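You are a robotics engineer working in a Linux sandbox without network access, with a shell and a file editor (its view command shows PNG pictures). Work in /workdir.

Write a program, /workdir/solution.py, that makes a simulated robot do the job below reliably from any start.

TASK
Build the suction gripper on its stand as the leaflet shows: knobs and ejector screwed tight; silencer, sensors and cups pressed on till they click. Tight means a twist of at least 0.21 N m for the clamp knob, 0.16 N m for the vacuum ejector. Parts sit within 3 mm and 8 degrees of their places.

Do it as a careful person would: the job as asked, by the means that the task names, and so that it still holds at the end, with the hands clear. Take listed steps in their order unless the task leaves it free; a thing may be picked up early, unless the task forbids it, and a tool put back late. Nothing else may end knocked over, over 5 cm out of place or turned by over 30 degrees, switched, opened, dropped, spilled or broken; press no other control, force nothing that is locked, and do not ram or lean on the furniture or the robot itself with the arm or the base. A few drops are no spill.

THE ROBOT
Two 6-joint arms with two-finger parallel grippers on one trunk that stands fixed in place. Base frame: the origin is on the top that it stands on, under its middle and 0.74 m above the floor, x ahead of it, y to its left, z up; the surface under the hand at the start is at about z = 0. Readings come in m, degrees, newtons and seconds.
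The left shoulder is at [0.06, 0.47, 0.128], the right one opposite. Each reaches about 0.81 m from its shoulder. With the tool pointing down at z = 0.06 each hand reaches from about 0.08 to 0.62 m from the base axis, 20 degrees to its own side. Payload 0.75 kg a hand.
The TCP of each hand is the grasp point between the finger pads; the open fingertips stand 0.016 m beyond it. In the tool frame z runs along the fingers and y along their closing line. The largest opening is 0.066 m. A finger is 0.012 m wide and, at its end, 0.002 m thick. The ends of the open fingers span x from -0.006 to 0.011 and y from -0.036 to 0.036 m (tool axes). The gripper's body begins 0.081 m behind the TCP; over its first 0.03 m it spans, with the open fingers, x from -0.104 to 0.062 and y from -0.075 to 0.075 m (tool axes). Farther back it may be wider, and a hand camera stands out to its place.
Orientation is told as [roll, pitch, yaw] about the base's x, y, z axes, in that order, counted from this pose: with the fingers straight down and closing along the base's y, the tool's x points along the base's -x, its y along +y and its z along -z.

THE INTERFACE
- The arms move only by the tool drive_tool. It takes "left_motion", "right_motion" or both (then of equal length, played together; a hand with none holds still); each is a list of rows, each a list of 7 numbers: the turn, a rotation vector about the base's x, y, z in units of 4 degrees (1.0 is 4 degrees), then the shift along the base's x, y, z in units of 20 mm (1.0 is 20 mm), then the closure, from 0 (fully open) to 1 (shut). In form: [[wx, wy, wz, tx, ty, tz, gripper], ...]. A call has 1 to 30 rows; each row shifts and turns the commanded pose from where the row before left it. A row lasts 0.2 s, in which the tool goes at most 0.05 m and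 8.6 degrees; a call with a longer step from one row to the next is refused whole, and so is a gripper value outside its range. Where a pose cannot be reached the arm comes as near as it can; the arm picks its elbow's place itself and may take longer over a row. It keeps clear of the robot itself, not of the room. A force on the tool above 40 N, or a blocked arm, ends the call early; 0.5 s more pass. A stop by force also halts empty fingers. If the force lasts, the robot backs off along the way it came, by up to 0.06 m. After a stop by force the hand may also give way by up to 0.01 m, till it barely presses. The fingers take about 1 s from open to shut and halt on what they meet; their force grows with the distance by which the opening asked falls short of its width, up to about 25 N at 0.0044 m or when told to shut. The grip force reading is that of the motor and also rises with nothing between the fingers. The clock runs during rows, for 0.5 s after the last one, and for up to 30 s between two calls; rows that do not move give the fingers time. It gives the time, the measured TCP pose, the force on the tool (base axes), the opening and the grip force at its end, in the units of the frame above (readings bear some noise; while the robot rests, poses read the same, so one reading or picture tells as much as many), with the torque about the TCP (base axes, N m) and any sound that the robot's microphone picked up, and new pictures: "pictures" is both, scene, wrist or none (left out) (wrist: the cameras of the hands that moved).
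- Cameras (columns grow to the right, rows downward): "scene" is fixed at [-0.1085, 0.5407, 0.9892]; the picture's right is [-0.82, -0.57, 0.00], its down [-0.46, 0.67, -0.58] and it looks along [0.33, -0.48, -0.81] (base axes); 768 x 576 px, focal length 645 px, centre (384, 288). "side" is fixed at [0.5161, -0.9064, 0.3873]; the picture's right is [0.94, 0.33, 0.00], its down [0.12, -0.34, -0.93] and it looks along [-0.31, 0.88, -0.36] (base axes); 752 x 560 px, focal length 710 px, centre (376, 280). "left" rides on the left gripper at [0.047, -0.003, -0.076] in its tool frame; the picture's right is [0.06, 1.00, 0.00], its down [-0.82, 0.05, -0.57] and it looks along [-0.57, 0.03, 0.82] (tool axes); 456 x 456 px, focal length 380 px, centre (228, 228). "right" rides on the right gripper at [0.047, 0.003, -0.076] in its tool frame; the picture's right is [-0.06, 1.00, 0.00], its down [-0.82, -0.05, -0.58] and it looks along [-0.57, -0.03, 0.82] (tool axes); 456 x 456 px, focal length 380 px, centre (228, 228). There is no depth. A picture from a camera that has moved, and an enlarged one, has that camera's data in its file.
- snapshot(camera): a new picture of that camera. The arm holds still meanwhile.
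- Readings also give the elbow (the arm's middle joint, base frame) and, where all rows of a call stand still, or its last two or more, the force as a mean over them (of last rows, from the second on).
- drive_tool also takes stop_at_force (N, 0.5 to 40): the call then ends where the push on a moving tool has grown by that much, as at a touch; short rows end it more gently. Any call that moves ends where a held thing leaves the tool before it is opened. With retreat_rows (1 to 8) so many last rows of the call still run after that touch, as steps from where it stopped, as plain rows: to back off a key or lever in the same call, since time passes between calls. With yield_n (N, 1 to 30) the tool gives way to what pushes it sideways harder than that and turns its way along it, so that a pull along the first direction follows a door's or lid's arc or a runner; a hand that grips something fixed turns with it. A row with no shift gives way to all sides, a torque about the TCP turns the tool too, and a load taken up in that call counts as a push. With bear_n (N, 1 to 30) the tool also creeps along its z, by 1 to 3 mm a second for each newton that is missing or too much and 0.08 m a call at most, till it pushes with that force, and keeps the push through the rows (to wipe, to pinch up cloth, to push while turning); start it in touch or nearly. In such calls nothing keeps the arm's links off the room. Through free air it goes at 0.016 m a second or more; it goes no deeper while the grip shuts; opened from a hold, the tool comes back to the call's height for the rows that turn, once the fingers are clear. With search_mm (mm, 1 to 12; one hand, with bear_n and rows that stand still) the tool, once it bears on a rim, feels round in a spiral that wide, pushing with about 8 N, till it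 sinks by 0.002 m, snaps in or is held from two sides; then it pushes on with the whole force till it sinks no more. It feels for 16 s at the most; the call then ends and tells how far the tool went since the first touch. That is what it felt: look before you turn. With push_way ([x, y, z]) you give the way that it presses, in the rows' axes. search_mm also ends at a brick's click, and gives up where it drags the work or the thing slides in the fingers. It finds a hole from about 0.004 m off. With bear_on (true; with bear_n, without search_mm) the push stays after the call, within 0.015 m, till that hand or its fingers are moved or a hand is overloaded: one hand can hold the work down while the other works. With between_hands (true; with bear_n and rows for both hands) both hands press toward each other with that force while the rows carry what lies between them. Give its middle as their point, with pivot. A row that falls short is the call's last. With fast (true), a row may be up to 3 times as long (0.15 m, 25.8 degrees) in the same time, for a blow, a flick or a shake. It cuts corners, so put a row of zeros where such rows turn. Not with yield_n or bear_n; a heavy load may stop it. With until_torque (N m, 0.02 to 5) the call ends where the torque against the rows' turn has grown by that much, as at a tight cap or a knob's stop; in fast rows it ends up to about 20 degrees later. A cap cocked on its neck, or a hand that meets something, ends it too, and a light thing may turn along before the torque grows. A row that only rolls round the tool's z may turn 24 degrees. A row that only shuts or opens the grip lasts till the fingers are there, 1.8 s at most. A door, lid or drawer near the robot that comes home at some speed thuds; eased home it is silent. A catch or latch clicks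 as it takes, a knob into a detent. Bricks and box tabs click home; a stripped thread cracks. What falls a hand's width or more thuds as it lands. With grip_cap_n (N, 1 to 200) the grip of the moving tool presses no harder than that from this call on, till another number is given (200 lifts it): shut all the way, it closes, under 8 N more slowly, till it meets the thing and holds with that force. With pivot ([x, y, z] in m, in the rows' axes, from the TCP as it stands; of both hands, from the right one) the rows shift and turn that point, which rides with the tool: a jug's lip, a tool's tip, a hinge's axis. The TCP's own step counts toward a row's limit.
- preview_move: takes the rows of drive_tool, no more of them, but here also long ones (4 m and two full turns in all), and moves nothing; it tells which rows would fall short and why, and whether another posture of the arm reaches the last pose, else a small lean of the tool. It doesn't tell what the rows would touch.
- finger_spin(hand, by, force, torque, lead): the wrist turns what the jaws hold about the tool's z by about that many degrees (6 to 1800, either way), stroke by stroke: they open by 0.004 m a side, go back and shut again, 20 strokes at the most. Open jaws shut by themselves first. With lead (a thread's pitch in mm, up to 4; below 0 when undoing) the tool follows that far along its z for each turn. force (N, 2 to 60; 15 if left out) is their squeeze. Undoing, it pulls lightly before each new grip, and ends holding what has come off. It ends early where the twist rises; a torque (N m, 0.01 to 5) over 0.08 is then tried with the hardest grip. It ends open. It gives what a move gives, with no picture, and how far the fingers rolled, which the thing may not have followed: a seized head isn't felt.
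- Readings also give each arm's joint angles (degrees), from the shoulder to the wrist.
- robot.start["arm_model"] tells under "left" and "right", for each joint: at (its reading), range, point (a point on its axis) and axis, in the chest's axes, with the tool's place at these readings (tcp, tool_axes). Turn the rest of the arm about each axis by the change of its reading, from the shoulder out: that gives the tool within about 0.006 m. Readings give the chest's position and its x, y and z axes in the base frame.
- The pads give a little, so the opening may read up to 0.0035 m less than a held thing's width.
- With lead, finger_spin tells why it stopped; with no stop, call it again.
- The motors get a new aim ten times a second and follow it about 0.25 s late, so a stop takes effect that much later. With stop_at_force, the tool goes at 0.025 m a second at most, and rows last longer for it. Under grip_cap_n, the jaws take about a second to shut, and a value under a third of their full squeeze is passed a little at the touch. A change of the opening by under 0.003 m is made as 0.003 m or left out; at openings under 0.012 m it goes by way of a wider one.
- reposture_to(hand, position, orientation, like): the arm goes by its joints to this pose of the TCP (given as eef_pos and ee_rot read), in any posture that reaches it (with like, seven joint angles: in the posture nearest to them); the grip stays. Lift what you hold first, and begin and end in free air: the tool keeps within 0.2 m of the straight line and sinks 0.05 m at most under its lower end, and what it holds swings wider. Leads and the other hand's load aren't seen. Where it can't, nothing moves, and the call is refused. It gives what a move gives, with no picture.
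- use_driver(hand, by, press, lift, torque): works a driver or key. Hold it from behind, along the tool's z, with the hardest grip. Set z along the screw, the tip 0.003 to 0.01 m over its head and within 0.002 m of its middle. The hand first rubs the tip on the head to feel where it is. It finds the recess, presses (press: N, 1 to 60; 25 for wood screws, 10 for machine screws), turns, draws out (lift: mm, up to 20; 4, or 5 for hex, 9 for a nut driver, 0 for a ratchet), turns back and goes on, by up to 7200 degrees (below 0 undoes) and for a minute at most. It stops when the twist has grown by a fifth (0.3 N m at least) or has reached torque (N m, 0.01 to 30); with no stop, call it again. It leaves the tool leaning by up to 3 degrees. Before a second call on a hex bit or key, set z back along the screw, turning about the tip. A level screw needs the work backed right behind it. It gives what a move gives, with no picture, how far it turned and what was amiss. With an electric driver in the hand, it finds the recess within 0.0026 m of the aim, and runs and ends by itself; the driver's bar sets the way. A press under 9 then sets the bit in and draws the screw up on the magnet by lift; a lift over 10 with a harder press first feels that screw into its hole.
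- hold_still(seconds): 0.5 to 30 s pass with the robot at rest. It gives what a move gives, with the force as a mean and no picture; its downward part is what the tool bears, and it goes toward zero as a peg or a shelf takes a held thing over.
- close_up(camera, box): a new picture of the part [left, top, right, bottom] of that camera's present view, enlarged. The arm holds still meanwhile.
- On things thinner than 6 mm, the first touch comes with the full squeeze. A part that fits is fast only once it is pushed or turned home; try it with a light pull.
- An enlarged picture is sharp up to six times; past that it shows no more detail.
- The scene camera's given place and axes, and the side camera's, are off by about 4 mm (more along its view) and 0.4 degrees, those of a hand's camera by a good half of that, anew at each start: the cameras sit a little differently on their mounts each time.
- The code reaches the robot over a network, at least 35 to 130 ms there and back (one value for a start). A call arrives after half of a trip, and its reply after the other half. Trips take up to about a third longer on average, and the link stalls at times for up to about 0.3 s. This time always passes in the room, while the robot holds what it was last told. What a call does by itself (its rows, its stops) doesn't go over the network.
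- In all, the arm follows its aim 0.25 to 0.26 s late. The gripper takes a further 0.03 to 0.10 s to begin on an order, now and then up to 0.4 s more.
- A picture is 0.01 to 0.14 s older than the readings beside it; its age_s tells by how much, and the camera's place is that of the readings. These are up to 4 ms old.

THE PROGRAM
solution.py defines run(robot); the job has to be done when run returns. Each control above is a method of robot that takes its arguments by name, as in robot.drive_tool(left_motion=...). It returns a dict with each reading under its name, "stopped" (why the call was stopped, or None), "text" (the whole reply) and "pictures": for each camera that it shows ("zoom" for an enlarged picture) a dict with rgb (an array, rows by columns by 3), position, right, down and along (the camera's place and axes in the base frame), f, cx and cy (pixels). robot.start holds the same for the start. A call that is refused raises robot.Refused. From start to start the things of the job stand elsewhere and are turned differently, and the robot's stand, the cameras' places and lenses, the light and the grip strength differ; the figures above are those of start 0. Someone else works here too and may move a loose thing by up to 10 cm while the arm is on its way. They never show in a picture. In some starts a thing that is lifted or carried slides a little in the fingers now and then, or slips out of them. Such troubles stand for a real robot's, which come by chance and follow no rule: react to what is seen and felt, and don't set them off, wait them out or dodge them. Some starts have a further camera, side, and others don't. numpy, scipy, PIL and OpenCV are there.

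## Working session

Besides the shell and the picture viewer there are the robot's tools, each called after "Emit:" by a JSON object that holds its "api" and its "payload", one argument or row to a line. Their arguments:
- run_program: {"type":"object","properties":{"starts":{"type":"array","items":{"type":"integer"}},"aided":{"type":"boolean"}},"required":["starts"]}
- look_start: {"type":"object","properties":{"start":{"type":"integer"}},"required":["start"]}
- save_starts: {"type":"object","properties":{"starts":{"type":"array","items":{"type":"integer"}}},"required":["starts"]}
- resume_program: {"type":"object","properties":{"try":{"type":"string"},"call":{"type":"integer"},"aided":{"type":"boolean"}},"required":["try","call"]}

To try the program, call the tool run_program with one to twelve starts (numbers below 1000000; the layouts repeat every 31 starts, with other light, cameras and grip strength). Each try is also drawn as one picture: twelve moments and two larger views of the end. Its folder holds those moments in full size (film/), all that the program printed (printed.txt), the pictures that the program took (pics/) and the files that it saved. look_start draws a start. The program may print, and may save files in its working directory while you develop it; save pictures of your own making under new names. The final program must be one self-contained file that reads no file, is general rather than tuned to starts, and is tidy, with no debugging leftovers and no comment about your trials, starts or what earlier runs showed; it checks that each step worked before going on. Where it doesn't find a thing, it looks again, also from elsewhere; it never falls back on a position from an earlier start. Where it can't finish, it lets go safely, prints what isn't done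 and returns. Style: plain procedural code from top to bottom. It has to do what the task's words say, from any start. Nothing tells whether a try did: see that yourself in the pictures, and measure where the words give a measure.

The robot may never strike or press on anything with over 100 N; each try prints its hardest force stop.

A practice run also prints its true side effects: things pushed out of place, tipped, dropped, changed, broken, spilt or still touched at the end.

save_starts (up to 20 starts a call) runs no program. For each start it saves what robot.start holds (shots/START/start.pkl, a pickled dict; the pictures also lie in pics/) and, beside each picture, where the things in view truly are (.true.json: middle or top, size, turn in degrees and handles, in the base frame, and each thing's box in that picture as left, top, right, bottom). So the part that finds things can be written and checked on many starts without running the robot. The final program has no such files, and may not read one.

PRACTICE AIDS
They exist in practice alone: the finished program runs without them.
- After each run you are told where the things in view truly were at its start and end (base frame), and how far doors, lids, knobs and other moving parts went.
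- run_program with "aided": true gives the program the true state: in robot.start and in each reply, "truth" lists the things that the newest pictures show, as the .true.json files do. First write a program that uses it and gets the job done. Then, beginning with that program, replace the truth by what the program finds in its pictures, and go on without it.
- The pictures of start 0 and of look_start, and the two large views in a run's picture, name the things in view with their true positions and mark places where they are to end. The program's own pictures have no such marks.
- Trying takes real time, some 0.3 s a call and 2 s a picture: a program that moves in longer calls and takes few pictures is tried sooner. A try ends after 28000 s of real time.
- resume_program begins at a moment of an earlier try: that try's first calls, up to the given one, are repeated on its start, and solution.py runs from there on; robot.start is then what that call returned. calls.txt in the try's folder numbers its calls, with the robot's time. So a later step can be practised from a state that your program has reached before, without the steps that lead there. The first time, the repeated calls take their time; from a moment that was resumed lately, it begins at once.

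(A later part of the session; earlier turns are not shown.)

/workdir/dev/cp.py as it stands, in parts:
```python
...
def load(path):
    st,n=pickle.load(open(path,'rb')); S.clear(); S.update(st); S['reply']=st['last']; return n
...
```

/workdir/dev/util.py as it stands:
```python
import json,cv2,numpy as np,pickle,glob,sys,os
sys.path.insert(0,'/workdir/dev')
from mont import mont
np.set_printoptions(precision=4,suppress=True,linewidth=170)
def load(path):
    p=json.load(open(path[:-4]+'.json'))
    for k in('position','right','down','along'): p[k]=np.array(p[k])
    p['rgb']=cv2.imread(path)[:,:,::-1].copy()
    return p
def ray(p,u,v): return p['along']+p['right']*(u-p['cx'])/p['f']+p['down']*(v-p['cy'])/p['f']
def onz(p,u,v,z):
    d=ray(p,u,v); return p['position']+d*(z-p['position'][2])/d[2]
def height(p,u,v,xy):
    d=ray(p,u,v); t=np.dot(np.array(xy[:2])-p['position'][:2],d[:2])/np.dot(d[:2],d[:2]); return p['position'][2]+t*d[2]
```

```bash
cd /workdir && cat src/b_shape.py src/c_fit.py src/d_models.py
```

```text
# ---------------------------------------------------------------- shapes (given in mm)

CIRCLE = np.c_[np.cos(np.arange(16) * np.pi / 8), np.sin(np.arange(16) * np.pi / 8), np.zeros(16)]


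def lathe(colour, profile, x=0, y=0):
    """A turned body: (z, radius) corners from the bottom up."""
    out = [("ring", x, y, z, r) for z, r in profile if r > 0]
    return out + [("cone", x, y, a[0], b[0], a[1], b[1], colour)
                  for a, b in zip(profile, profile[1:]) if b[0] > a[0]]


def rod(colour, z0, z1, r, x=0, y=0):
    return lathe(colour, [(z0, r), (z1, r)], x, y)


def loop(corners):
    return [("line", *a, *b) for a, b in zip(corners, corners[1:] + corners[:1])]


def star(z, r, swell, corners, x=0, phase=0.0):
    """A closed line round an axis, with six lobes if it swells."""
    return loop([(x + (r + swell * np.cos(6 * a)) * np.cos(a), (r + swell * np.cos(6 * a)) * np.sin(a), z)
                 for a in phase + np.arange(corners) * 2 * np.pi / corners])


def oblong(z, hx, hy, x=0, y=0):
    return loop([(x - hx, y - hy, z), (x + hx, y - hy, z), (x + hx, y + hy, z), (x - hx, y + hy, z)])


def block(colour, z0, z1, hx, hy, x=0, y=0):
    posts = [("line", x + a, y + b, z0, x + a, y + b, z1) for a in (-hx, hx) for b in (-hy, hy)]
    return [("box", x, y, z0, z1, hx, hy, colour)] + oblong(z0, hx, hy, x, y) + oblong(z1, hx, hy, x, y) + posts


def shape(items):
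    model = {}
    for kind, n in (("cone", 6), ("box", 6), ("ring", 4), ("line", 6)):
        model[kind] = np.array([i[1:n + 1] for i in items if i[0] == kind], float).reshape(-1, n) * MM
    model["colour"] = [i[7] for kind in ("cone", "box") for i in items if i[0] == kind]
    circle, square = CIRCLE[:, :2], np.sign(CIRCLE[:, :2] + 1e-3)
    model["hulls"] = np.array([np.vstack([np.c_[(x, y) + circle * r, np.full(16, z)] for z, r in ((z0, r0), (z1, r1))])
                               for x, y, z0, z1, r0, r1 in model["cone"]]
                              + [np.vstack([np.c_[(x, y) + square * (hx, hy), np.full(16, z)] for z in (z0, z1)])
                                 for x, y, z0, z1, hx, hy in model["box"]]).reshape(-1, 32, 3)
    corners = np.vstack([model["hulls"].reshape(-1, 3), model["line"].reshape(-1, 3)])
    model["middle"] = (corners.min(0) + corners.max(0)) / 2
    model["radius"] = np.linalg.norm(corners - model["middle"], axis=1).max()
    return model


def spread(lengths, step, least):
    """Sample evenly along several edges: each sample's edge and its fraction along it."""
    n = np.clip(np.ceil(lengths / step - 0.013), least, 60).astype(int)
    edge = np.repeat(np.arange(len(n)), n)
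    return edge, (np.arange(n.sum()) - np.repeat(np.cumsum(n) - n, n) + 0.5) / n[edge]


def outline(model, eye, step):
    """Points and tangents on all edges and contours of a shape, as seen from the eye."""
    x, y, z0, z1, r0, r1 = model["cone"].T
    dx, dy = eye[0] - x, eye[1] - y
    graze = (r0 + (r1 - r0) * (eye[2] - z0) / (z1 - z0)) / np.maximum(np.hypot(dx, dy), 1e-9)
    lines = [model["line"]]
    for sign in (1, -1):
        a = np.arctan2(dy, dx) + sign * np.arccos(np.clip(graze, -1, 1))
        c, s = np.cos(a), np.sin(a)
        lines.append(np.c_[x + r0 * c, y + r0 * s, z0, x + r1 * c, y + r1 * s, z1][abs(graze) < 0.98])
    lines = np.vstack(lines)
    span = lines[:, 3:] - lines[:, :3]
    e, s = spread(np.linalg.norm(span, axis=1), step, 1)
    ring, a = spread(2 * np.pi * model["ring"][:, 3], step, 8)
    ring, a = model["ring"][ring], 2 * np.pi * a
    P = np.vstack([lines[e, :3] + (0.04 + 0.92 * s)[:, None] * span[e],
                   ring[:, :3] + ring[:, 3:] * np.c_[np.cos(a), np.sin(a), 0 * a]])
    T = np.vstack([span[e], np.c_[-np.sin(a), np.cos(a), 0 * a]])
    return P, T / np.linalg.norm(T, axis=1, keepdims=True)


def slab(origin, way, low, high):
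    with np.errstate(divide="ignore", invalid="ignore"):
        a, b = (low - origin) / way, (high - origin) / way
    return np.minimum(a, b), np.maximum(a, b)


def hidden(model, eye, P, grow=-0.1 * MM):
    """Which points the shape hides from the eye."""
    D = (P - eye).astype(np.float32)
    dx, dy, dz = D[:, :1], D[:, 1:2], D[:, 2:] + np.float32(1e-9)
    out = np.zeros(len(P), bool)
    if len(model["cone"]):
        x, y, z0, z1, r0, r1 = (model["cone"] - [eye[0], eye[1], eye[2], eye[2], -grow, -grow]).T.astype(np.float32)
        t0, t1 = slab(0, dz, z0 - grow / 2, z1 + grow / 2)
        t0, t1 = np.maximum(t0, 0), np.minimum(t1, 1)
        k = (r1 - r0) / (z1 - z0)
        r, dr = r0 - k * z0, k * dz
        a = dx * dx + dy * dy - dr * dr
        nearest = np.clip((dx * x + dy * y + r * dr) / np.where(abs(a) < 1e-12, 1e-12, a), t0, t1)
        inside = [(t * dx - x) ** 2 + (t * dy - y) ** 2 < (r + t * dr) ** 2 for t in (t0, t1, nearest)]
        out |= ((t0 < t1) & (inside[0] | inside[1] | inside[2])).any(1)
    if len(model["box"]):
        x, y, z0, z1, hx, hy = (model["box"] + [0, 0, -grow, grow, grow, grow]).T
        spans = slab(eye[0], dx, x - hx, x + hx), slab(eye[1], dy, y - hy, y + hy), slab(eye[2], dz, z0, z1)
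        t0 = np.maximum(np.maximum(spans[0][0], spans[1][0]), np.maximum(spans[2][0], 0))
        out |= (t0 < np.minimum(np.minimum(spans[0][1], spans[1][1]), np.minimum(spans[2][1], 1))).any(1)
    return out


# ---------------------------------------------------------------- fitting shapes to pictures

def project(view, P):
    """Pixels (as array indices) and depths of points."""
    Q = (np.atleast_2d(P) - view["T"][:3, 3]) @ view["T"][:3, :3]
    depth = np.maximum(Q[:, 2], 1e-3)
    return Q[:, :2] / depth[:, None] * view["f"] + view["c"], depth


def sight(view, px):
    """The line of sight through pixels, scaled to unit depth."""
    px = (np.atleast_2d(px) - view["c"]) / view["f"]
    return np.c_[px, np.ones(len(px))] @ view["T"][:3, :3].T


def on_level(view, px, z):
    way = sight(view, px)
    return view["T"][:3, 3] + way * ((z - view["T"][2, 3]) / np.minimum(way[:, 2], -1e-3))[:, None]


def in_sight(view, px, margin=3):
    h, w = view["free"].shape
    ok = (px[:, 0] > margin) & (px[:, 0] < w - 1 - margin) & (px[:, 1] > margin) & (px[:, 1] < h - 1 - margin)
    ok[ok] = view["free"][px[ok, 1].round().astype(int), px[ok, 0].round().astype(int)] > 0
    return ok


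def seen_edges(view, model, T, others=(), gap=5):
    """Visible edge samples of a shape at pose T, about gap pixels apart, in the shape's frame."""
    eye = apply(inv(T), view["T"][:3, 3])
    P, along = outline(model, eye, gap * np.linalg.norm(eye) / view["f"])
    keep = in_sight(view, project(view, apply(T, P))[0])
    P, along = P[keep], along[keep]
    keep = ~hidden(model, eye, P)
    for other, place in others:
        back = inv(place)
        keep[keep] = ~hidden(other, apply(back, view["T"][:3, 3]), apply(back @ T, P[keep]), 0.7 * MM)
    return P[keep], along[keep]


def edge_normals(view, T, P, along):
    px = project(view, apply(T, P))[0]
    way = project(view, apply(T, P + 1e-4 * along))[0] - px
    way /= np.maximum(np.linalg.norm(way, axis=1, keepdims=True), 1e-9)
    return px, np.c_[-way[:, 1], way[:, 0]]


def find_edges(view, px, normal, reach):
    """For each sample the likeliest picture edge along its normal: offset and strength (0 to 1)."""
    half = int(np.ceil(2.2 * reach)) + 2
    s = np.arange(-half, half + 1, dtype=np.float32)
    profile = 0
    for aside in (-1.3, 0, 1.3):
        x = px[:, :1] + aside * normal[:, 1:] + s * normal[:, :1]
        y = px[:, 1:] - aside * normal[:, :1] + s * normal[:, 1:]
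        profile = profile + cv2.remap(view["tone"], x.astype(np.float32), y.astype(np.float32), cv2.INTER_LINEAR,
                                      borderMode=cv2.BORDER_REPLICATE)
    slope = np.sqrt((((profile[:, 2:] - profile[:, :-2]) / 6) ** 2).sum(2))
    mid = slope[:, 1:-1]
    strength = np.clip((mid - view["grain"]) / (mid + 6), 0, 1) * ((mid >= slope[:, :-2]) & (mid > slope[:, 2:]))
    best = np.argmax(strength ** 2 * np.exp(-0.5 * (s[2:-2] / reach) ** 2), axis=1)
    row = np.arange(len(px))
    a, b, c = slope[row, best], slope[row, best + 1], slope[row, best + 2]
    return s[2:-2][best] + np.clip(0.5 * (a - c) / np.minimum(a - 2 * b + c, -1e-6), -0.5, 0.5), strength[row, best]


def belief(centre, shift, spin, axes=np.eye(3)):
    """How far a pose may be off: mm along and degrees about the given axes, turning about centre."""
    rows = np.zeros((6, 6))
    rows[:3, :3] = axes.T / (np.ones(3) * shift * MM)[:, None]
    rows[3:, 3:] = axes.T / (np.ones(3) * spin * DEG)[:, None]
    return np.asarray(centre, float), rows.T @ rows


def nudged(T, centre, x):
    R = turn(x[3:])
    return pose(centre + x[:3] + R @ (T[:3, 3] - centre), R @ T[:3, :3])


def fit(views, model, start, prior, others=(), reaches=(5, 3, 2, 1.2, 1.2), mean=None):
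    """Pull a shape's edges onto the pictures' edges. Gives the pose, how well it agrees (0 to 1),
    the number of samples and the information matrix."""
    centre, info = prior
    mean = start if mean is None else mean
    R = start[:3, :3] @ mean[:3, :3].T
    x = np.r_[start[:3, 3] - centre - R @ (mean[:3, 3] - centre), rotvec(R)]
    T, agree, count, H = start, 0, 0, info
    for reach in reaches:
        found = []
        for view in views:
            P, along = seen_edges(view, model, T, others)
            if len(P) > 3:
                px, normal = edge_normals(view, T, P, along)
                offset, strength = find_edges(view, px, normal, reach)
                found.append((view, P, px + offset[:, None] * normal, normal, strength))
        if not found:
            return T, 0, 0, info
        for _ in range(3):
            H, g, good = info.copy(), -info @ x, []
            for view, P, target, normal, strength in found:
                W = apply(T, P)
                px, depth = project(view, W)
                miss = ((target - px) * normal).sum(1)
                slope = np.c_[normal * view["f"], -((px - view["c"]) * normal).sum(1)] / depth[:, None]
                slope = slope @ view["T"][:3, :3].T
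                J = np.c_[slope, np.cross(W - centre - x[:3], slope)]
                weight = strength / (1 + (miss / (0.6 * reach)) ** 2) ** 2 / (0.5 + 0.5 * reach) ** 2
                H += J.T @ (J * weight[:, None])
                g += J.T @ (weight * miss)
                good.append(np.minimum(2 * strength, 1) * np.exp(-0.5 * (miss / 1.0) ** 2))
            x = x + np.linalg.solve(H, g)
            T = nudged(mean, centre, x)
        good = np.concatenate(good)
        agree, count = good.mean(), len(good)
    return T, agree, count, H


def edge_maps(view):
    """Blurred edge strength in eight directions, at half size."""
    if "maps" not in view:
        small = cv2.pyrDown(view["tone"])
        gx, gy = cv2.Sobel(small, -1, 1, 0, scale=0.125), cv2.Sobel(small, -1, 0, 1, scale=0.125)
        xx, xy, yy = (gx * gx).sum(2), (gx * gy).sum(2), (gy * gy).sum(2)
        size, angle = np.sqrt(xx + yy), 0.5 * np.arctan2(2 * xy, xx - yy)
        size = np.clip((size - view["grain"]) / (size + 8), 0, 1) * (view["free"][::2, ::2] > 0)
        view["maps"] = np.array([cv2.GaussianBlur(size * (np.cos(angle - k * np.pi / 8) ** 8 - 0.2), (0, 0), 0.8)
                                 for k in range(8)], np.float32)
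    return view["maps"]


def slide(view, model, T, radius, others=(), keep=1):
    """Shift a shape across the picture to where its edges match best: a list of (score, pose)."""
    P, along = seen_edges(view, model, T, others, gap=8)
    if len(P) < 8:
        return []
    pick = np.linspace(0, len(P) - 1, min(len(P), 260)).astype(int)
    px, normal = edge_normals(view, T, P[pick], along[pick])
    r = int(radius / 2) + 1
    maps = np.pad(edge_maps(view), ((0, 0), (r, r), (r, r)))
    score = np.zeros((2 * r + 1, 2 * r + 1), np.float32)
    way = np.round(np.arctan2(normal[:, 1], normal[:, 0]) * 8 / np.pi).astype(int) % 8
    for (u, v), k in zip(np.round(px / 2).astype(int), way):
        score += maps[k, v:v + 2 * r + 1, u:u + 2 * r + 1]
    middle = apply(T, P.mean(0))
    at, depth = project(view, middle)
    out = []
    for _ in range(keep):
        v, u = np.unravel_index(score.argmax(), score.shape)
        step = (sight(view, at + [2 * (u - r), 2 * (v - r)]) - sight(view, at))[0] * depth[0]
        out.append((score[v, u] / len(px), shifted(T, step)))
        cv2.circle(score, (int(u), int(v)), 4, -1e3, -1)
    return out


def tone_of(rgb):
    """Brightness and two colour differences, and the grain of their gradients."""
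    tone = cv2.transform(rgb.astype(np.float32), np.array([[0.3, 0.5, 0.2], [0.8, -0.8, 0], [0.4, 0.4, -0.8]]))
    tone = cv2.GaussianBlur(tone, (0, 0), 0.6)
    return tone, 0.6 * float(np.median(np.linalg.norm(tone[::3, 2::3] - tone[::3, :-2:3], axis=2))) + 0.3


# ---------------------------------------------------------------- the fixtures, the parts and the hand (mm)

STAND = shape(
    block("grey", 0, 12, 79.1, 124.1) + rod("black", 12, 35.1, 30.9) + block("white", 11, 12.2, 6.6, 60, -68, 0)[:1] + oblong(12.2, 6.6, 60, -68, 0)
    + [i for s in PAIR for i in lathe("steel", [(35.1, 3.9), (44, 3.9), (46.1, 2.5)], 0, 21 * s)
       + block("black", 12, 35.8, 14.8, 9.8, 0, 85 * s)]
    + [i for s in PAIR for t in PAIR for i in rod("black", 12, 55.5, 6.8, 58 * t, 85 * s)
       + [("ring", 68 * t, 113 * s, 12.8, 4.5)]])
TRAY = shape(
    block("wood", 0, 14, 90, 120) + [("ring", 81 * t, 111 * s, 15, 4.5) for s in PAIR for t in PAIR]
    + [i for y in (-90, -30, 30, 90) for i in rod("steel", 14, 20, 2.7, -65, y) + rod("steel", 14, 22, 4.2, 0, y)]
    + rod("steel", 14, 19.3, 2.7, 65, 30) + rod("steel", 14, 20.4, 4, 65, 90)
    + [("ring", 65, y, 14, 5.75) for y in (-90, -30)])
LEAFLET = shape(loop([(0, -209, 2), (0, 209, 2), (150.6, 209, 262.3), (150.6, -209, 262.3)]))
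LEAFLET_BULK = [(shape(block("white", 0, 302, 6, 211, 5, 0)), pose(R=rot_y(30 * DEG))),
                (shape(block("white", 0, 12, 110, 211, 115, 0) + block("white", 0, 110, 60, 211, 135, 0)), pose())]
TRUNK = shape(rod("robot", 0, 45, 56) + rod("robot", 45, 110, 46) + rod("robot", 110, 800, 30, -8, 0)
              + [i for s in PAIR for i in rod("robot", 0, 12, 104, 60, 470 * s) + rod("robot", 12, 78, 56, 60, 470 * s)
                 + rod("robot", 78, 160, 42, 60, 470 * s) + block("robot", 0, 45, 80, 52, -60, 470 * s)])


def finger_edges(width):
    return shape([line for s in PAIR for y in [s * width / MM / 2] for line in (
        ("line", 9, y, 16, -1.4, y, 16), ("line", 9, y, 16, 17.4, y + 2.24 * s, -12),
        ("line", -1.4, y, 16, -10.4, y + 2.24 * s, -12))])


def finger_corners(width, s):
    corners = np.array([(9, 0, 16), (-1.4, 0, 16), (9, 2, 16), (23, 5, -36), (25, 5, -46), (25, 22, -46),
                        (19, 18, -24), (-27, 5, -40), (-27, 22, -40), (-20, 5, -75), (20, 5, -60), (20, 22, -60)])
    return (corners * MM + [0, width / 2, 0]) * [1, s, 1]


def finger_cloud():
    """Points on one finger, y counted from its gripping face."""
    points = []
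    for back in (0, 3, 6, 10, 14, 19, 25, 32, 40, 48, 56, 66, 78, 90):
        low, high = (-1.4 - 0.45 * back, 9 + 0.28 * back) if back < 60 else (-27, 27) if back < 70 else (-20, 20)
        for x in np.linspace(low, high, 4 if back < 12 else 6):
            points += [(x, 0.08 * min(back, 60), 16 - back), (x, min(1.5 + 0.42 * back, 23), 16 - back)]
    return np.array(points) * MM


FINGER = finger_cloud()
PALM = np.array([(x, y, -92, 12) for x in (-8, 8) for y in range(-66, 67, 12)]
                + [(x, y, -101, 6) for x in (-30, 30) for y in range(-60, 61, 15)]
                + [(52, 0, -84, 14), (38, 0, -93, 8), (-8, 0, -130, 36), (-8, 0, -165, 36), (0, 0, -200, 40)]
                + [(x, y, z, 11) for x, z in ((-101, -112), (-109, -126), (-86, -122), (-72, -133), (-55, -142))
                   for y in (-15, 0, 15)]) * MM
```

```bash
cd /workdir && ls runs | tail -12 && cat dev/n.sh dev/txt.py dev/runlog.py dev/names.py && python3 - <<'E'
import sys,glob,pickle
sys.path.insert(0,'dev')
def entries(p):
    f=open(p,'rb')
    while True:
        try: yield pickle.load(f)
        except Exception: return
heard={}
for r in sorted(glob.glob('runs/016_*')):
    for e in entries(r+'/log.pkl'):
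        if e[0]=='call':
            h=e[4].get('heard'); heard[repr(h)]=heard.get(repr(h),0)+1
            if 'search_mm' in e[3]: print(r,e[1],e[4]['stopped'],[l for l in e[4]['text'].split('\n') if not l.startswith(('left_','right_','chest','clock','truth'))])
print(heard)
E
```

```text
012_start2
012_start3
012_start4
013_start0
013_start1
014_start12
015_start12
016_start0
016_start21
016_start24
016_start4
017_start0
#!/bin/bash
# brief notes of a run
grep -v -E "^ *[0-9]+ +[0-9.]+ (feel|seat|at|back|closer|grasp|checkpoint|roll|STOPPED drive_tool stopped in row [0-9]+ .[a-z]+ hand.: (it sank|the torque))" /workdir/runs/$1/notes.txt | sed -E 's/(left|right) joints allow[^|]*\|//; s/the (left|right) tool went since the first touch/went/; s/stopped in row 2 \((left|right) hand\): //' | cut -c1-${2:-170}
from runlog import *
import sys,re
run,a,b=sys.argv[1],int(sys.argv[2]),int(sys.argv[3])
for e in entries('runs/'+run):
    if e[0]=='call' and a<=e[1]<=b:
        k=e[3]; side='left' if 'left_motion' in k else 'right'
        print(e[1],e[2],{x:(len(v) if 'motion' in x else np.round(v,2).tolist() if x=='push_way' else v) for x,v in k.items()},(e[5][side][:3,3]*1000).round(1),e[4].get(side+'_joint angles'),e[4].get(side+'_force'),e[4].get(side+'_grip_width'),' | '.join(l for l in e[4]['text'].split('\n') if not re.match(r'(left_|right_|chest|clock|truth|left joints|right joints)',l))[:300])
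from util import *
for _f in sorted(glob.glob('/workdir/src/[a-y]_*.py')): exec(open(_f).read())
def entries(run):
    out=[]
    with open(run+'/log.pkl','rb') as f:
        while True:
            try: out.append(pickle.load(f))
            except Exception: break
    return out
def pic_index(run):
    out=[]
    for j in sorted(glob.glob(run+'/pics/*.json')):
        if j.endswith('.true.json'): continue
        p=json.load(open(j)); out.append((j[:-5]+'.png',np.array(p['position']),p['f'],p['cx'],p['cy']))
    return out
def run_views(run,cp=None):
    """views of a run, lazily loaded; with cp: camera poses from that checkpoint's calibration"""
    idx=pic_index(run); out=[]; used=set()
    st=pickle.load(open(cp,'rb'))[0] if cp else None
    for e in entries(run):
        if e[0]!='view': continue
        _,n,v,op,pos,parts,fx=e
        c=[i for i in idx if abs(i[2]-v['f'])<.01 and abs(i[3]-.5-v['c'][0])<.01 and abs(i[4]-.5-v['c'][1])<.01 and np.linalg.norm(i[1]-pos)<2e-4 and i[0] not in used]
        if not c: continue
        used.add(c[0][0]); v=dict(v,n=n,file=c[0][0],opening=op,parts=parts,fx=fx)
        if st: v['tool']=forward(v['side'],v['q']+st['offsets'][v['side']]); v['T']=v['tool']@st['mount'][v['side']]
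        out.append(v)
    return out
def full(v):
    rgb=cv2.imread(v['file'])[:,:,::-1].copy(); tone,grain=tone_of(rgb)
    w=dict(v,rgb=rgb,tone=tone,grain=grain,free=np.ones(tone.shape[:2],np.uint8))
    for s in PAIR:
        corners=project(w,apply(v['tool'],finger_corners(v['opening'],s)))[0]
        hull=cv2.convexHull(np.clip(corners,-20000,20000).round().astype(np.int32))
        cv2.fillConvexPoly(w['free'],hull,0); cv2.polylines(w['free'],[hull],True,0,3+int(v['f']/130))
    return w
def draw(view,items,scale=2,others=()):
    im=cv2.resize(view['rgb'][:,:,::-1],None,fx=scale,fy=scale,interpolation=cv2.INTER_CUBIC)
    for m,T,col in items:
        P,_=seen_edges(view,m,T,others,gap=4)
        if len(P):
            for u in (project(view,apply(T,P))[0]+.5)*scale-.5: cv2.circle(im,(int(round(u[0])),int(round(u[1]))),1 if scale>.9 else 0,col,-1)
    return im
import ast,builtins
src=open('/workdir/solution.py').read(); t=ast.parse(src)
names=set(dir(builtins))
for n in ast.walk(t):
    if isinstance(n,(ast.FunctionDef,)): names.add(n.name)
    if isinstance(n,ast.arg): names.add(n.arg)
    if isinstance(n,ast.Name) and isinstance(n.ctx,ast.Store): names.add(n.id)
    if isinstance(n,ast.alias): names.add((n.asname or n.name).split('.')[0])
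    if isinstance(n,ast.ExceptHandler) and n.name: names.add(n.name)
u={n.id for n in ast.walk(t) if isinstance(n,ast.Name) and n.id not in names}
if u: print('UNDEFINED',u)
runs/016_start0 61 stopped in row 2 (left hand): it sank and bears again, or is held from two sides; the commanded pose is now the measured one ["left joints allow a turn about the tool's z of: [150.0, -190.0]", 'the left tool went since the first touch: [-0.0011, 0.0012, -0.0093]', 'stopped in row 2 (left hand): it sank and bears again, or is held from two sides; the commanded pose is now the measured one']
runs/016_start0 80 stopped in row 2 (left hand): it sank and bears again, or is held from two sides; the commanded pose is now the measured one ["left joints allow a turn about the tool's z of: [240.0, -110.0]", 'the left tool went since the first touch: [0.002, 0.0001, -0.0108]', 'stopped in row 2 (left hand): it sank and bears again, or is held from two sides; the commanded pose is now the measured one']
runs/016_start0 449 stopped in row 2 (right hand): it sank and bears again, or is held from two sides; the commanded pose is now the measured one ["right joints allow a turn about the tool's z of: [290.0, -60.0]", 'the right tool went since the first touch: [-0.0003, 0.0005, -0.009]', 'stopped in row 2 (right hand): it sank and bears again, or is held from two sides; the commanded pose is now the measured one']
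runs/016_start0 484 stopped in row 2 (left hand): it sank and bears again, or is held from two sides; the commanded pose is now the measured one ["left joints allow a turn about the tool's z of: [170.0, -170.0]", 'the left tool went since the first touch: [-0.0005, 0.0013, -0.0147]', 'stops so far: 1, the hardest at 40 N', 'stopped in row 2 (left hand): it sank and bears again, or is held from two sides; the commanded pose is now the measured one']
runs/016_start0 486 stopped in row 2 (left hand): it sank and bears again, or is held from two sides; the commanded pose is now the measured one ["left joints allow a turn about the tool's z of: [170.0, -170.0]", 'the left tool went since the first touch: [0.0, -0.0001, -0.0183]', 'stops so far: 1, the hardest at 40 N', 'stopped in row 2 (left hand): it sank and bears again, or is held from two sides; the commanded pose is now the measured one']
runs/016_start0 497 stopped in row 2 (left hand): it sank and bears again, or is held from two sides; the commanded pose is now the measured one ["left joints allow a turn about the tool's z of: [170.0, -170.0]", 'the left tool went since the first touch: [-0.0001, 0.0, -0.0149]', 'stops so far: 1, the hardest at 40 N', 'stopped in row 2 (left hand): it sank and bears again, or is held from two sides; the commanded pose is now the measured one']
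runs/016_start0 524 stopped in row 2 (right hand): it sank and bears again, or is held from two sides; the commanded pose is now the measured one ["right joints allow a turn about the tool's z of: [170.0, -170.0]", 'the right tool went since the first touch: [-0.0003, -0.0012, -0.0061]', 'stops so far: 1, the hardest at 40 N', 'stopped in row 2 (right hand): it sank and bears again, or is held from two sides; the commanded pose is now the measured one']
runs/016_start0 526 stopped in row 2 (right hand): it sank and bears again, or is held from two sides; the commanded pose is now the measured one ["right joints allow a turn about the tool's z of: [170.0, -170.0]", 'the right tool went since the first touch: [0.0001, 0.0002, -0.0107]', 'stops so far: 1, the hardest at 40 N', 'stopped in row 2 (right hand): it sank and bears again, or is held from two sides; the commanded pose is now the measured one']
runs/016_start0 538 stopped in row 2 (right hand): it sank and bears again, or is held from two sides; the commanded pose is now the measured one ["right joints allow a turn about the tool's z of: [170.0, -170.0]", 'the right tool went since the first touch: [-0.0006, -0.002, -0.009]', 'stops so far: 1, the hardest at 40 N', 'stopped in row 2 (right hand): it sank and bears again, or is held from two sides; the commanded pose is now the measured one']
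runs/016_start0 540 stopped in row 2 (right hand): it sank and bears again, or is held from two sides; the commanded pose is now the measured one ["right joints allow a turn about the tool's z of: [170.0, -170.0]", 'the right tool went since the first touch: [-0.0028, -0.004, -0.0067]', 'stops so far: 1, the hardest at 40 N', 'stopped in row 2 (right hand): it sank and bears again, or is held from two sides; the commanded pose is now the measured one']
runs/016_start0 555 stopped in row 2 (right hand): it sank and bears again, or is held from two sides; the commanded pose is now the measured one ["right joints allow a turn about the tool's z of: [170.0, -170.0]", 'the right tool went since the first touch: [-0.0014, -0.0027, -0.0127]', 'stops so far: 1, the hardest at 40 N', 'stopped in row 2 (right hand): it sank and bears again, or is held from two sides; the commanded pose is now the measured one']
runs/016_start0 557 stopped in row 2 (right hand): it sank and bears again, or is held from two sides; the commanded pose is now the measured one ["right joints allow a turn about the tool's z of: [170.0, -170.0]", 'the right tool went since the first touch: [-0.0022, -0.0047, -0.0178]', 'stops so far: 1, the hardest at 40 N', 'stopped in row 2 (right hand): it sank and bears again, or is held from two sides; the commanded pose is now the measured one']
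runs/016_start0 588 None ["left joints allow a turn about the tool's z of: [170.0, -170.0]", 'the left tool went since the first touch: [-0.0003, 0.0018, -0.0008]', 'stops so far: 1, the hardest at 40 N']
runs/016_start0 590 stopped in row 2 (left hand): it sank and bears again, or is held from two sides; the commanded pose is now the measured one ["left joints allow a turn about the tool's z of: [170.0, -170.0]", 'the left tool went since the first touch: [0.0012, -0.0031, -0.0016]', 'stops so far: 1, the hardest at 40 N', 'stopped in row 2 (left hand): it sank and bears again, or is held from two sides; the commanded pose is now the measured one']
runs/016_start0 612 None ["right joints allow a turn about the tool's z of: [180.0, -160.0]", 'the right tool went since the first touch: [0.0005, 0.0, -0.0018]', 'stops so far: 1, the hardest at 40 N']
runs/016_start0 614 None ["right joints allow a turn about the tool's z of: [180.0, -160.0]", 'the right tool went since the first touch: [0.0012, 0.0015, -0.0012]', 'stops so far: 1, the hardest at 40 N']
runs/016_start0 698 None ["left joints allow a turn about the tool's z of: [70.0, -270.0]", 'the left tool went since the first touch: [-0.0001, 0.0034, -0.0008]', 'stops so far: 1, the hardest at 40 N']
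runs/016_start0 725 stopped in row 2 (right hand): it sank and bears again, or is held from two sides; the commanded pose is now the measured one ["right joints allow a turn about the tool's z of: [170.0, -180.0]", 'the right tool went since the first touch: [-0.0022, -0.001, -0.0075]', 'stops so far: 1, the hardest at 40 N', 'stopped in row 2 (right hand): it sank and bears again, or is held from two sides; the commanded pose is now the measured one']
runs/016_start0 758 stopped in row 2 (right hand): it sank and bears again, or is held from two sides; the commanded pose is now the measured one ["right joints allow a turn about the tool's z of: [170.0, -170.0]", 'the right tool went since the first touch: [-0.0012, -0.0019, -0.0058]', 'stops so far: 1, the hardest at 40 N', 'stopped in row 2 (right hand): it sank and bears again, or is held from two sides; the commanded pose is now the measured one']
runs/016_start0 823 None ["right joints allow a turn about the tool's z of: [50.0, -290.0]", 'the right tool went since the first touch: [-0.001, 0.0008, -0.0054]', 'stops so far: 1, the hardest at 40 N']
runs/016_start21 90 stopped in row 2 (left hand): it sank and bears again, or is held from two sides; the commanded pose is now the measured one ["left joints allow a turn about the tool's z of: [320.0, -20.0]", 'the left tool went since the first touch: [-0.0008, 0.0007, -0.0091]', 'stopped in row 2 (left hand): it sank and bears again, or is held from two sides; the commanded pose is now the measured one']
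runs/016_start21 107 None ["left joints allow a turn about the tool's z of: [230.0, -110.0]", 'the left tool went since the first touch: [-0.0012, -0.0002, -0.0003]']
runs/016_start21 147 None ["right joints allow a turn about the tool's z of: [110.0, -230.0]", 'the right tool went since the first touch: [-0.0031, -0.0003, 0.0001]']
runs/016_start21 148 None ["right joints allow a turn about the tool's z of: [120.0, -230.0]", 'the right tool went since the first touch: [0.0022, -0.0005, -0.0002]']
runs/016_start21 159 stopped in row 2 (right hand): it sank and bears again, or is held from two sides; the commanded pose is now the measured one ["right joints allow a turn about the tool's z of: [120.0, -230.0]", 'the right tool went since the first touch: [-0.0018, -0.0013, -0.0084]', 'stopped in row 2 (right hand): it sank and bears again, or is held from two sides; the commanded pose is now the measured one']
runs/016_start21 160 None ["right joints allow a turn about the tool's z of: [120.0, -230.0]", 'the right tool went since the first touch: [0.0023, 0.0005, -0.0004]']
runs/016_start21 169 stopped in row 2 (right hand): it sank and bears again, or is held from two sides; the commanded pose is now the measured one ["right joints allow a turn about the tool's z of: [120.0, -230.0]", 'the right tool went since the first touch: [-0.0009, -0.0013, -0.0086]', 'stopped in row 2 (right hand): it sank and bears again, or is held from two sides; the commanded pose is now the measured one']
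runs/016_start21 170 None ["right joints allow a turn about the tool's z of: [120.0, -230.0]", 'the right tool went since the first touch: [0.0005, 0.0014, -0.0003]']
runs/016_start21 407 stopped in row 2 (right hand): it sank and bears again, or is held from two sides; the commanded pose is now the measured one ["right joints allow a turn about the tool's z of: [170.0, -170.0]", 'the right tool went since the first touch: [-0.0009, -0.0015, -0.0037]', 'stopped in row 2 (right hand): it sank and bears again, or is held from two sides; the commanded pose is now the measured one']
runs/016_start21 653 None ["right joints allow a turn about the tool's z of: [170.0, -180.0]", 'the right tool went since the first touch: [-0.0035, -0.0062, -0.0054]']
runs/016_start21 655 None ["right joints allow a turn about the tool's z of: [160.0, -180.0]", 'the right tool went since the first touch: [-0.0027, -0.0019, -0.0002]']
runs/016_start24 102 None ["left joints allow a turn about the tool's z of: [230.0, -110.0]", 'the left tool went since the first touch: [0.0012, 0.0007, 0.0001]']
runs/016_start24 103 None ["left joints allow a turn about the tool's z of: [240.0, -100.0]", 'the left tool went since the first touch: [-0.0029, -0.0002, 0.0002]']
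runs/016_start24 114 stopped in row 2 (left hand): it sank and bears again, or is held from two sides; the commanded pose is now the measured one ["left joints allow a turn about the tool's z of: [230.0, -110.0]", 'the left tool went since the first touch: [0.0009, 0.0016, -0.0227]', 'stopped in row 2 (left hand): it sank and bears again, or is held from two sides; the commanded pose is now the measured one']
runs/016_start24 115 None ["left joints allow a turn about the tool's z of: [240.0, -110.0]", 'the left tool went since the first touch: [-0.0003, 0.001, 0.0001]']
runs/016_start24 123 None ["left joints allow a turn about the tool's z of: [240.0, -110.0]", 'the left tool went since the first touch: [0.001, -0.0002, -0.0004]']
runs/016_start24 124 None ["left joints allow a turn about the tool's z of: [230.0, -110.0]", 'the left tool went since the first touch: [0.001, 0.0006, 0.0018]']
runs/016_start24 174 stopped in row 2 (left hand): it sank and bears again, or is held from two sides; the commanded pose is now the measured one ["left joints allow a turn about the tool's z of: [180.0, -160.0]", 'the left tool went since the first touch: [-0.0037, 0.0024, -0.0063]', 'stopped in row 2 (left hand): it sank and bears again, or is held from two sides; the commanded pose is now the measured one']
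runs/016_start24 255 stopped in row 2 (left hand): it sank and bears again, or is held from two sides; the commanded pose is now the measured one ["left joints allow a turn about the tool's z of: [170.0, -170.0]", 'the left tool went since the first touch: [-0.0004, 0.0007, -0.0052]', 'stopped in row 2 (left hand): it sank and bears again, or is held from two sides; the commanded pose is now the measured one']
runs/016_start24 546 stopped in row 2 (left hand): it sank and bears again, or is held from two sides; the commanded pose is now the measured one ["left joints allow a turn about the tool's z of: [110.0, -230.0]", 'the left tool went since the first touch: [-0.0034, 0.0034, -0.0052]', 'stops so far: 3, the hardest at 41 N', 'stopped in row 2 (left hand): it sank and bears again, or is held from two sides; the commanded pose is now the measured one']
runs/016_start24 548 stopped in row 2 (left hand): it sank and bears again, or is held from two sides; the commanded pose is now the measured one ["left joints allow a turn about the tool's z of: [110.0, -240.0]", 'the left tool went since the first touch: [0.0001, 0.0006, -0.0081]', 'stops so far: 3, the hardest at 41 N', 'stopped in row 2 (left hand): it sank and bears again, or is held from two sides; the commanded pose is now the measured one']
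runs/016_start24 563 stopped in row 2 (left hand): it sank and bears again, or is held from two sides; the commanded pose is now the measured one ["left joints allow a turn about the tool's z of: [100.0, -240.0]", 'the left tool went since the first touch: [0.0014, 0.0023, -0.0079]', 'stops so far: 3, the hardest at 41 N', 'stopped in row 2 (left hand): it sank and bears again, or is held from two sides; the commanded pose is now the measured one']
runs/016_start24 565 None ["left joints allow a turn about the tool's z of: [90.0, -250.0]", 'the left tool went since the first touch: [0.0038, 0.0002, -0.0097]', 'stops so far: 3, the hardest at 41 N']
runs/016_start24 580 stopped in row 2 (left hand): it sank and bears again, or is held from two sides; the commanded pose is now the measured one ["left joints allow a turn about the tool's z of: [80.0, -260.0]", 'the left tool went since the first touch: [-0.0005, -0.0014, -0.0077]', 'stops so far: 3, the hardest at 41 N', 'stopped in row 2 (left hand): it sank and bears again, or is held from two sides; the commanded pose is now the measured one']
runs/016_start24 582 stopped in row 2 (left hand): it sank and bears again, or is held from two sides; the commanded pose is now the measured one ["left joints allow a turn about the tool's z of: [80.0, -270.0]", 'the left tool went since the first touch: [0.0007, -0.0007, -0.0245]', 'stops so far: 3, the hardest at 41 N', 'stopped in row 2 (left hand): it sank and bears again, or is held from two sides; the commanded pose is now the measured one']
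runs/016_start24 612 stopped in row 2 (left hand): it sank and bears again, or is held from two sides; the commanded pose is now the measured one ["left joints allow a turn about the tool's z of: [170.0, -170.0]", 'the left tool went since the first touch: [-0.0004, 0.0004, -0.0108]', 'stops so far: 3, the hardest at 41 N', 'stopped in row 2 (left hand): it sank and bears again, or is held from two sides; the commanded pose is now the measured one']
runs/016_start24 614 None ["left joints allow a turn about the tool's z of: [170.0, -170.0]", 'the left tool went since the first touch: [-0.0008, 0.0016, -0.0005]', 'stops so far: 3, the hardest at 41 N']
runs/016_start24 625 stopped in row 2 (left hand): it sank and bears again, or is held from two sides; the commanded pose is now the measured one ["left joints allow a turn about the tool's z of: [170.0, -170.0]", 'the left tool went since the first touch: [-0.002, 0.0044, -0.034]', 'stops so far: 3, the hardest at 41 N', 'stopped in row 2 (left hand): it sank and bears again, or is held from two sides; the commanded pose is now the measured one']
runs/016_start24 627 None ["left joints allow a turn about the tool's z of: [170.0, -170.0]", 'the left tool went since the first touch: [0.0006, 0.0006, -0.0004]', 'stops so far: 3, the hardest at 41 N']
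runs/016_start24 657 stopped in row 2 (right hand): it sank and bears again, or is held from two sides; the commanded pose is now the measured one ["right joints allow a turn about the tool's z of: [170.0, -170.0]", 'the right tool went since the first touch: [-0.0007, -0.0013, -0.0101]', 'stops so far: 3, the hardest at 41 N', 'stopped in row 2 (right hand): it sank and bears again, or is held from two sides; the commanded pose is now the measured one']
runs/016_start24 659 stopped in row 2 (right hand): it sank and bears again, or is held from two sides; the commanded pose is now the measured one ["right joints allow a turn about the tool's z of: [170.0, -170.0]", 'the right tool went since the first touch: [-0.0001, -0.0007, -0.0052]', 'stops so far: 3, the hardest at 41 N', 'stopped in row 2 (right hand): it sank and bears again, or is held from two sides; the commanded pose is now the measured one']
runs/016_start24 674 stopped in row 2 (right hand): it sank and bears again, or is held from two sides; the commanded pose is now the measured one ["right joints allow a turn about the tool's z of: [170.0, -170.0]", 'the right tool went since the first touch: [0.0002, -0.0018, -0.0191]', 'stops so far: 3, the hardest at 41 N', 'stopped in row 2 (right hand): it sank and bears again, or is held from two sides; the commanded pose is now the measured one']
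runs/016_start24 676 stopped in row 2 (right hand): it sank and bears again, or is held from two sides; the commanded pose is now the measured one ["right joints allow a turn about the tool's z of: [170.0, -170.0]", 'the right tool went since the first touch: [-0.0003, -0.0009, -0.005]', 'stops so far: 3, the hardest at 41 N', 'stopped in row 2 (right hand): it sank and bears again, or is held from two sides; the commanded pose is now the measured one']
runs/016_start4 137 stopped in row 2 (left hand): it sank and bears again, or is held from two sides; the commanded pose is now the measured one ["left joints allow a turn about the tool's z of: [230.0, -110.0]", 'the left tool went since the first touch: [0.0007, 0.0015, -0.014]', 'stopped in row 2 (left hand): it sank and bears again, or is held from two sides; the commanded pose is now the measured one']
runs/016_start4 138 stopped in row 2 (left hand): it sank and bears again, or is held from two sides; the commanded pose is now the measured one ["left joints allow a turn about the tool's z of: [230.0, -110.0]", 'the left tool went since the first touch: [-0.0022, 0.0017, -0.0101]', 'stopped in row 2 (left hand): it sank and bears again, or is held from two sides; the commanded pose is now the measured one']
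runs/016_start4 437 stopped in row 2 (right hand): it sank and bears again, or is held from two sides; the commanded pose is now the measured one ["right joints allow a turn about the tool's z of: [260.0, -90.0]", 'the right tool went since the first touch: [0.0006, -0.0009, -0.0099]', 'stopped in row 2 (right hand): it sank and bears again, or is held from two sides; the commanded pose is now the measured one']
{'None': 2800, "'snap'": 7}
```

```bash
cd /workdir && awk '$1>=44 && $1<=125' runs/016_start0/notes.txt | sed -E 's/(left|right) joints allow[^|]*\|//' | cut -c1-150 | head -90
```

```text
  44  107.0 plan spine left 0 0.008 1.3 False
  45  109.2 examine spine [188.1, 281.86, 23.36] 0.149 merit 0.642 agree 0.839 moved [1.25, -1.33, 0.29]
  46  110.7 closer 0.767 [-0.41, -0.09, -0.37] (np.float64(0.4883720930232558), np.float64(0.6666666666666666))
  49  113.8 grasp miss [-0.27, 0.2, 0.26] [0.0, 0.0, 1.6]
  50  114.9 gripped 29.7 24.9 [0.22, -0.47, 1.27]
  51  116.3 feel spine agree 0.764 shift [0.58, 0.01, 0.59] turn [-0.17, -0.42, 0.39]
  52  119.3 feel spine agree 0.727 shift [0.16, -0.05, 0.02] turn [0.11, -0.03, -0.01]
  52  119.3 seat 0.99 113 [0.23, 0.02, -0.21] [0.12, 0.05, -0.06]
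  54  121.7 feel spine agree 0.72 shift [0.11, 0.02, -0.12] turn [-0.01, 0.04, 0.0]
  54  121.7 seat 0.987 113 [0.2, -0.12, -0.08] [0.12, 0.05, -0.06]
  55  122.7 at 3.5 [-0.56, 0.18, 11.69] 0.14
  56  123.4 at 2.0 [-0.37, 0.38, 11.49] 0.139
  57  124.2 at 1.5 [-0.27, 0.51, 11.41] 0.112
  58  124.9 at 1.0 [-0.05, 1.62, 10.82] 0.512
  59  125.7 at 1.0 [0.39, 0.76, 11.07] 0.294
  60  127.8 pushed 6 [1.08, -0.2, 9.45] [-0.4, 3.5, 1.2] left joints allow a turn about the tool's z of: [150.0, -190.0]
  60  127.8 feel spine agree 0.706 shift [0.01, -0.0, -0.01] turn [0.0, 0.19, -0.06]
  60  127.8 seat 0.955 102 [0.07, -0.21, -0.04] [0.12, 0.04, -0.02]
  60  127.8 seen [1.21, -0.07, 9.43] 0.099
  61  134.5 STOPPED drive_tool stopped in row 2 (left hand): it sank and bears again, or is held from two sides; the commanded pose is now the measure
  61  134.5 pushed 6 [0.19, 0.84, -0.2] [2.3, -4.1, 5.9]  the left tool went since the first touch: [-0.0011, 0.0012, -0.0093] | stopped in row 2 (lef
  61  134.5 feel spine agree 0.722 shift [0.02, 0.01, -0.07] turn [0.18, 0.56, -0.08]
  61  134.5 seat 0.931 84 [0.09, -0.24, 0.08] [0.09, 0.08, -0.04]
  61  134.5 seen [0.14, 0.97, -0.26] 0.143
  61  134.5 checkpoint
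  63  137.3 inspect spine 0.818 [0.1, 0.26, 0.95] [0.08, 0.0, -0.03] (np.float64(0.4883720930232558), np.float64(0.9523809523809523))
  63  137.3 checkpoint
  63  137.3 === STEP 1 cross arm cpu 9.282
  63  137.3 plan cross arm left 0 0.006 1.53 False
  64  140.6 examine cross arm [430.48, 343.89, 25.33] 0.212 merit 0.744 agree 0.848 moved [-0.08, 3.85, -0.94]
  65  142.3 closer 0.827 [-0.19, -0.07, -0.42] (np.float64(0.7142857142857143), np.float64(1.0))
  68  145.2 grasp miss [-0.01, 0.24, 0.26] [0.2, -1.0, 1.5]
  69  146.1 gripped 25.5 24.9 [-0.43, -0.49, 0.22]
  70  147.4 feel cross arm agree 0.769 shift [0.2, 0.01, 0.46] turn [-0.08, -0.49, -0.06]
  71  151.3 feel cross arm agree 0.748 shift [-0.41, 0.03, 0.33] turn [-0.02, 0.03, -0.0]
  71  151.3 seat 0.903 96 [-0.98, 0.52, -0.14] [0.01, -0.03, 0.01]
  73  153.7 feel cross arm agree 0.747 shift [-0.02, -0.01, 0.02] turn [-0.02, -0.04, -0.01]
  73  153.7 seat 0.953 80 [-1.13, 0.46, -0.14] [0.02, -0.06, -0.02]
  74  154.8 at 3.5 [0.41, -0.21, 29.55] 0.225
  75  155.5 at 2.0 [1.97, 0.86, 28.27] 0.352
  76  156.3 at 1.5 [0.69, 0.77, 26.36] 0.078
  77  157.0 at 1.0 [0.54, 0.76, 26.17] 0.1
  78  157.8 at 1.0 [-0.92, 0.42, 26.19] 0.185
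  79  160.9 pushed 6 [0.6, -1.23, 10.08] [0.6, 0.6, 3.3] left joints allow a turn about the tool's z of: [240.0, -110.0]
  79  160.9 feel cross arm agree 0.761 shift [-0.25, 0.0, -0.03] turn [0.02, 0.1, -0.01]
  79  160.9 seat 0.768 119 [-0.65, 0.04, -0.54] [-0.02, -0.11, -0.16]
  79  160.9 seen [0.37, -0.81, 10.52] 0.353
  80  167.4 STOPPED drive_tool stopped in row 2 (left hand): it sank and bears again, or is held from two sides; the commanded pose is now the measure
  80  167.4 pushed 6 [2.31, -0.53, -0.16] [-0.6, 0.3, 1.0]  the left tool went since the first touch: [0.002, 0.0001, -0.0108] | stopped in row 2 (lef
  80  167.4 feel cross arm agree 0.749 shift [0.48, -0.0, -0.01] turn [0.0, -0.21, 0.01]
  80  167.4 seat 0.749 134 [0.12, -0.04, -0.55] [-0.03, -0.09, -0.62]
  80  167.4 seen [1.1, -0.44, -0.13] 0.18
  80  167.4 checkpoint
  82  170.2 inspect cross arm 0.855 [0.65, -0.26, -1.44] [-0.09, 0.05, -0.49] (np.float64(0.6666666666666666), np.float64(1.0))
  82  170.2 checkpoint
  82  170.2 === STEP 2 cross arm cpu 10.173
  82  170.2 plan cross arm left 15 0.005 1.97 False
  83  173.7 examine cross arm [224.58, 442.14, 25.22] 0.217 merit 0.584 agree 0.823 moved [-0.94, -0.33, -0.3]
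  84  175.4 closer 0.806 [-0.1, 0.05, -0.45] (np.float64(0.42857142857142855), np.float64(1.0))
  88  179.2 grasp miss [-0.16, 0.61, 0.57] [0.5, -0.2, 2.7]
  89  180.3 gripped 25.5 25.4 [0.18, 0.59, 0.84]
  90  181.7 feel cross arm agree 0.761 shift [-0.59, -0.01, -0.21] turn [-0.08, 0.06, 0.04]
  92  190.3 feel cross arm agree 0.695 shift [-0.13, 0.01, 0.2] turn [0.18, -0.1, 0.05]
  92  190.3 seat 0.792 96 [-0.07, -1.13, -0.16] [-0.09, 0.17, -0.09]
  94  192.4 feel cross arm agree 0.685 shift [0.08, -0.01, -0.06] turn [-0.02, 0.01, -0.01]
  94  192.4 seat 0.734 68 [0.29, -0.61, -0.11] [-0.05, 0.16, 0.06]
  95  193.3 at 3.5 [0.03, 0.1, 29.41] 0.065
  96  194.0 at 2.0 [0.14, 0.72, 28.32] 0.065
  97  194.8 at 1.5 [0.36, 0.36, 28.5] 0.128
  98  195.5 at 1.0 [0.63, -1.39, 28.25] 0.619
  99  196.4 at 1.0 [0.07, 0.34, 28.59] 0.224
 100  199.5 pushed 6 [0.04, 0.55, 1.54] [0.3, -7.9, 7.0] left joints allow a turn about the tool's z of: [70.0, -270.0]
 100  199.5 feel cross arm agree 0.682 shift [-0.54, 0.0, -0.08] turn [-0.06, 0.36, -0.05]
 100  199.5 seat 0.622 120 [-0.42, -0.93, -0.1] [-0.01, 0.07, -0.57]
 100  199.5 seen [0.27, 0.86, 1.47] 0.385
 100  199.5 checkpoint
 102  202.3 inspect cross arm 0.786 [-0.35, -0.8, -0.57] [0.02, -0.2, -0.21] (np.float64(0.4444444444444444), np.float64(1.0))
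 102  202.3 checkpoint
 102  202.3 === STEP 3 knob cpu 10.903
 102  202.3 plan knob left 0 0.008 1.12 False
 105  210.1 examine knob [366.62, 239.14, 9.98] 0.213 merit 0.892 agree 0.766 moved [-0.9, 1.39, -0.15]
 106  211.9 closer 0.644 [-0.17, 0.02, -0.38] (np.float64(1.0), np.float64(1.0))
 110  215.6 grasp miss [-0.34, -0.16, -0.38] [1.4, 0.2, 1.5]
 111  216.5 gripped 28.8 25.6 [-0.35, -0.13, 0.14]
 112  217.8 feel knob agree 0.645 shift [-0.15, -0.0, 0.07] turn [0.12, 0.81, 0.42]
 114  220.3 feel knob agree 0.569 shift [-0.08, -0.04, -0.02] turn [0.05, -0.52, -0.07]
 114  220.3 seat 0.732 200 [0.25, 0.12, -0.42] [-0.21, -0.01, -0.41]
 117  222.7 feel knob agree 0.558 shift [0.08, 0.06, -0.02] turn [-0.11, 0.01, -0.01]
 117  222.7 seat 0.769 181 [-0.0, 0.01, -0.39] [-0.17, -0.03, -0.38]
 118  223.9 at 3.5 [0.39, -1.14, 18.11] 0.051
```

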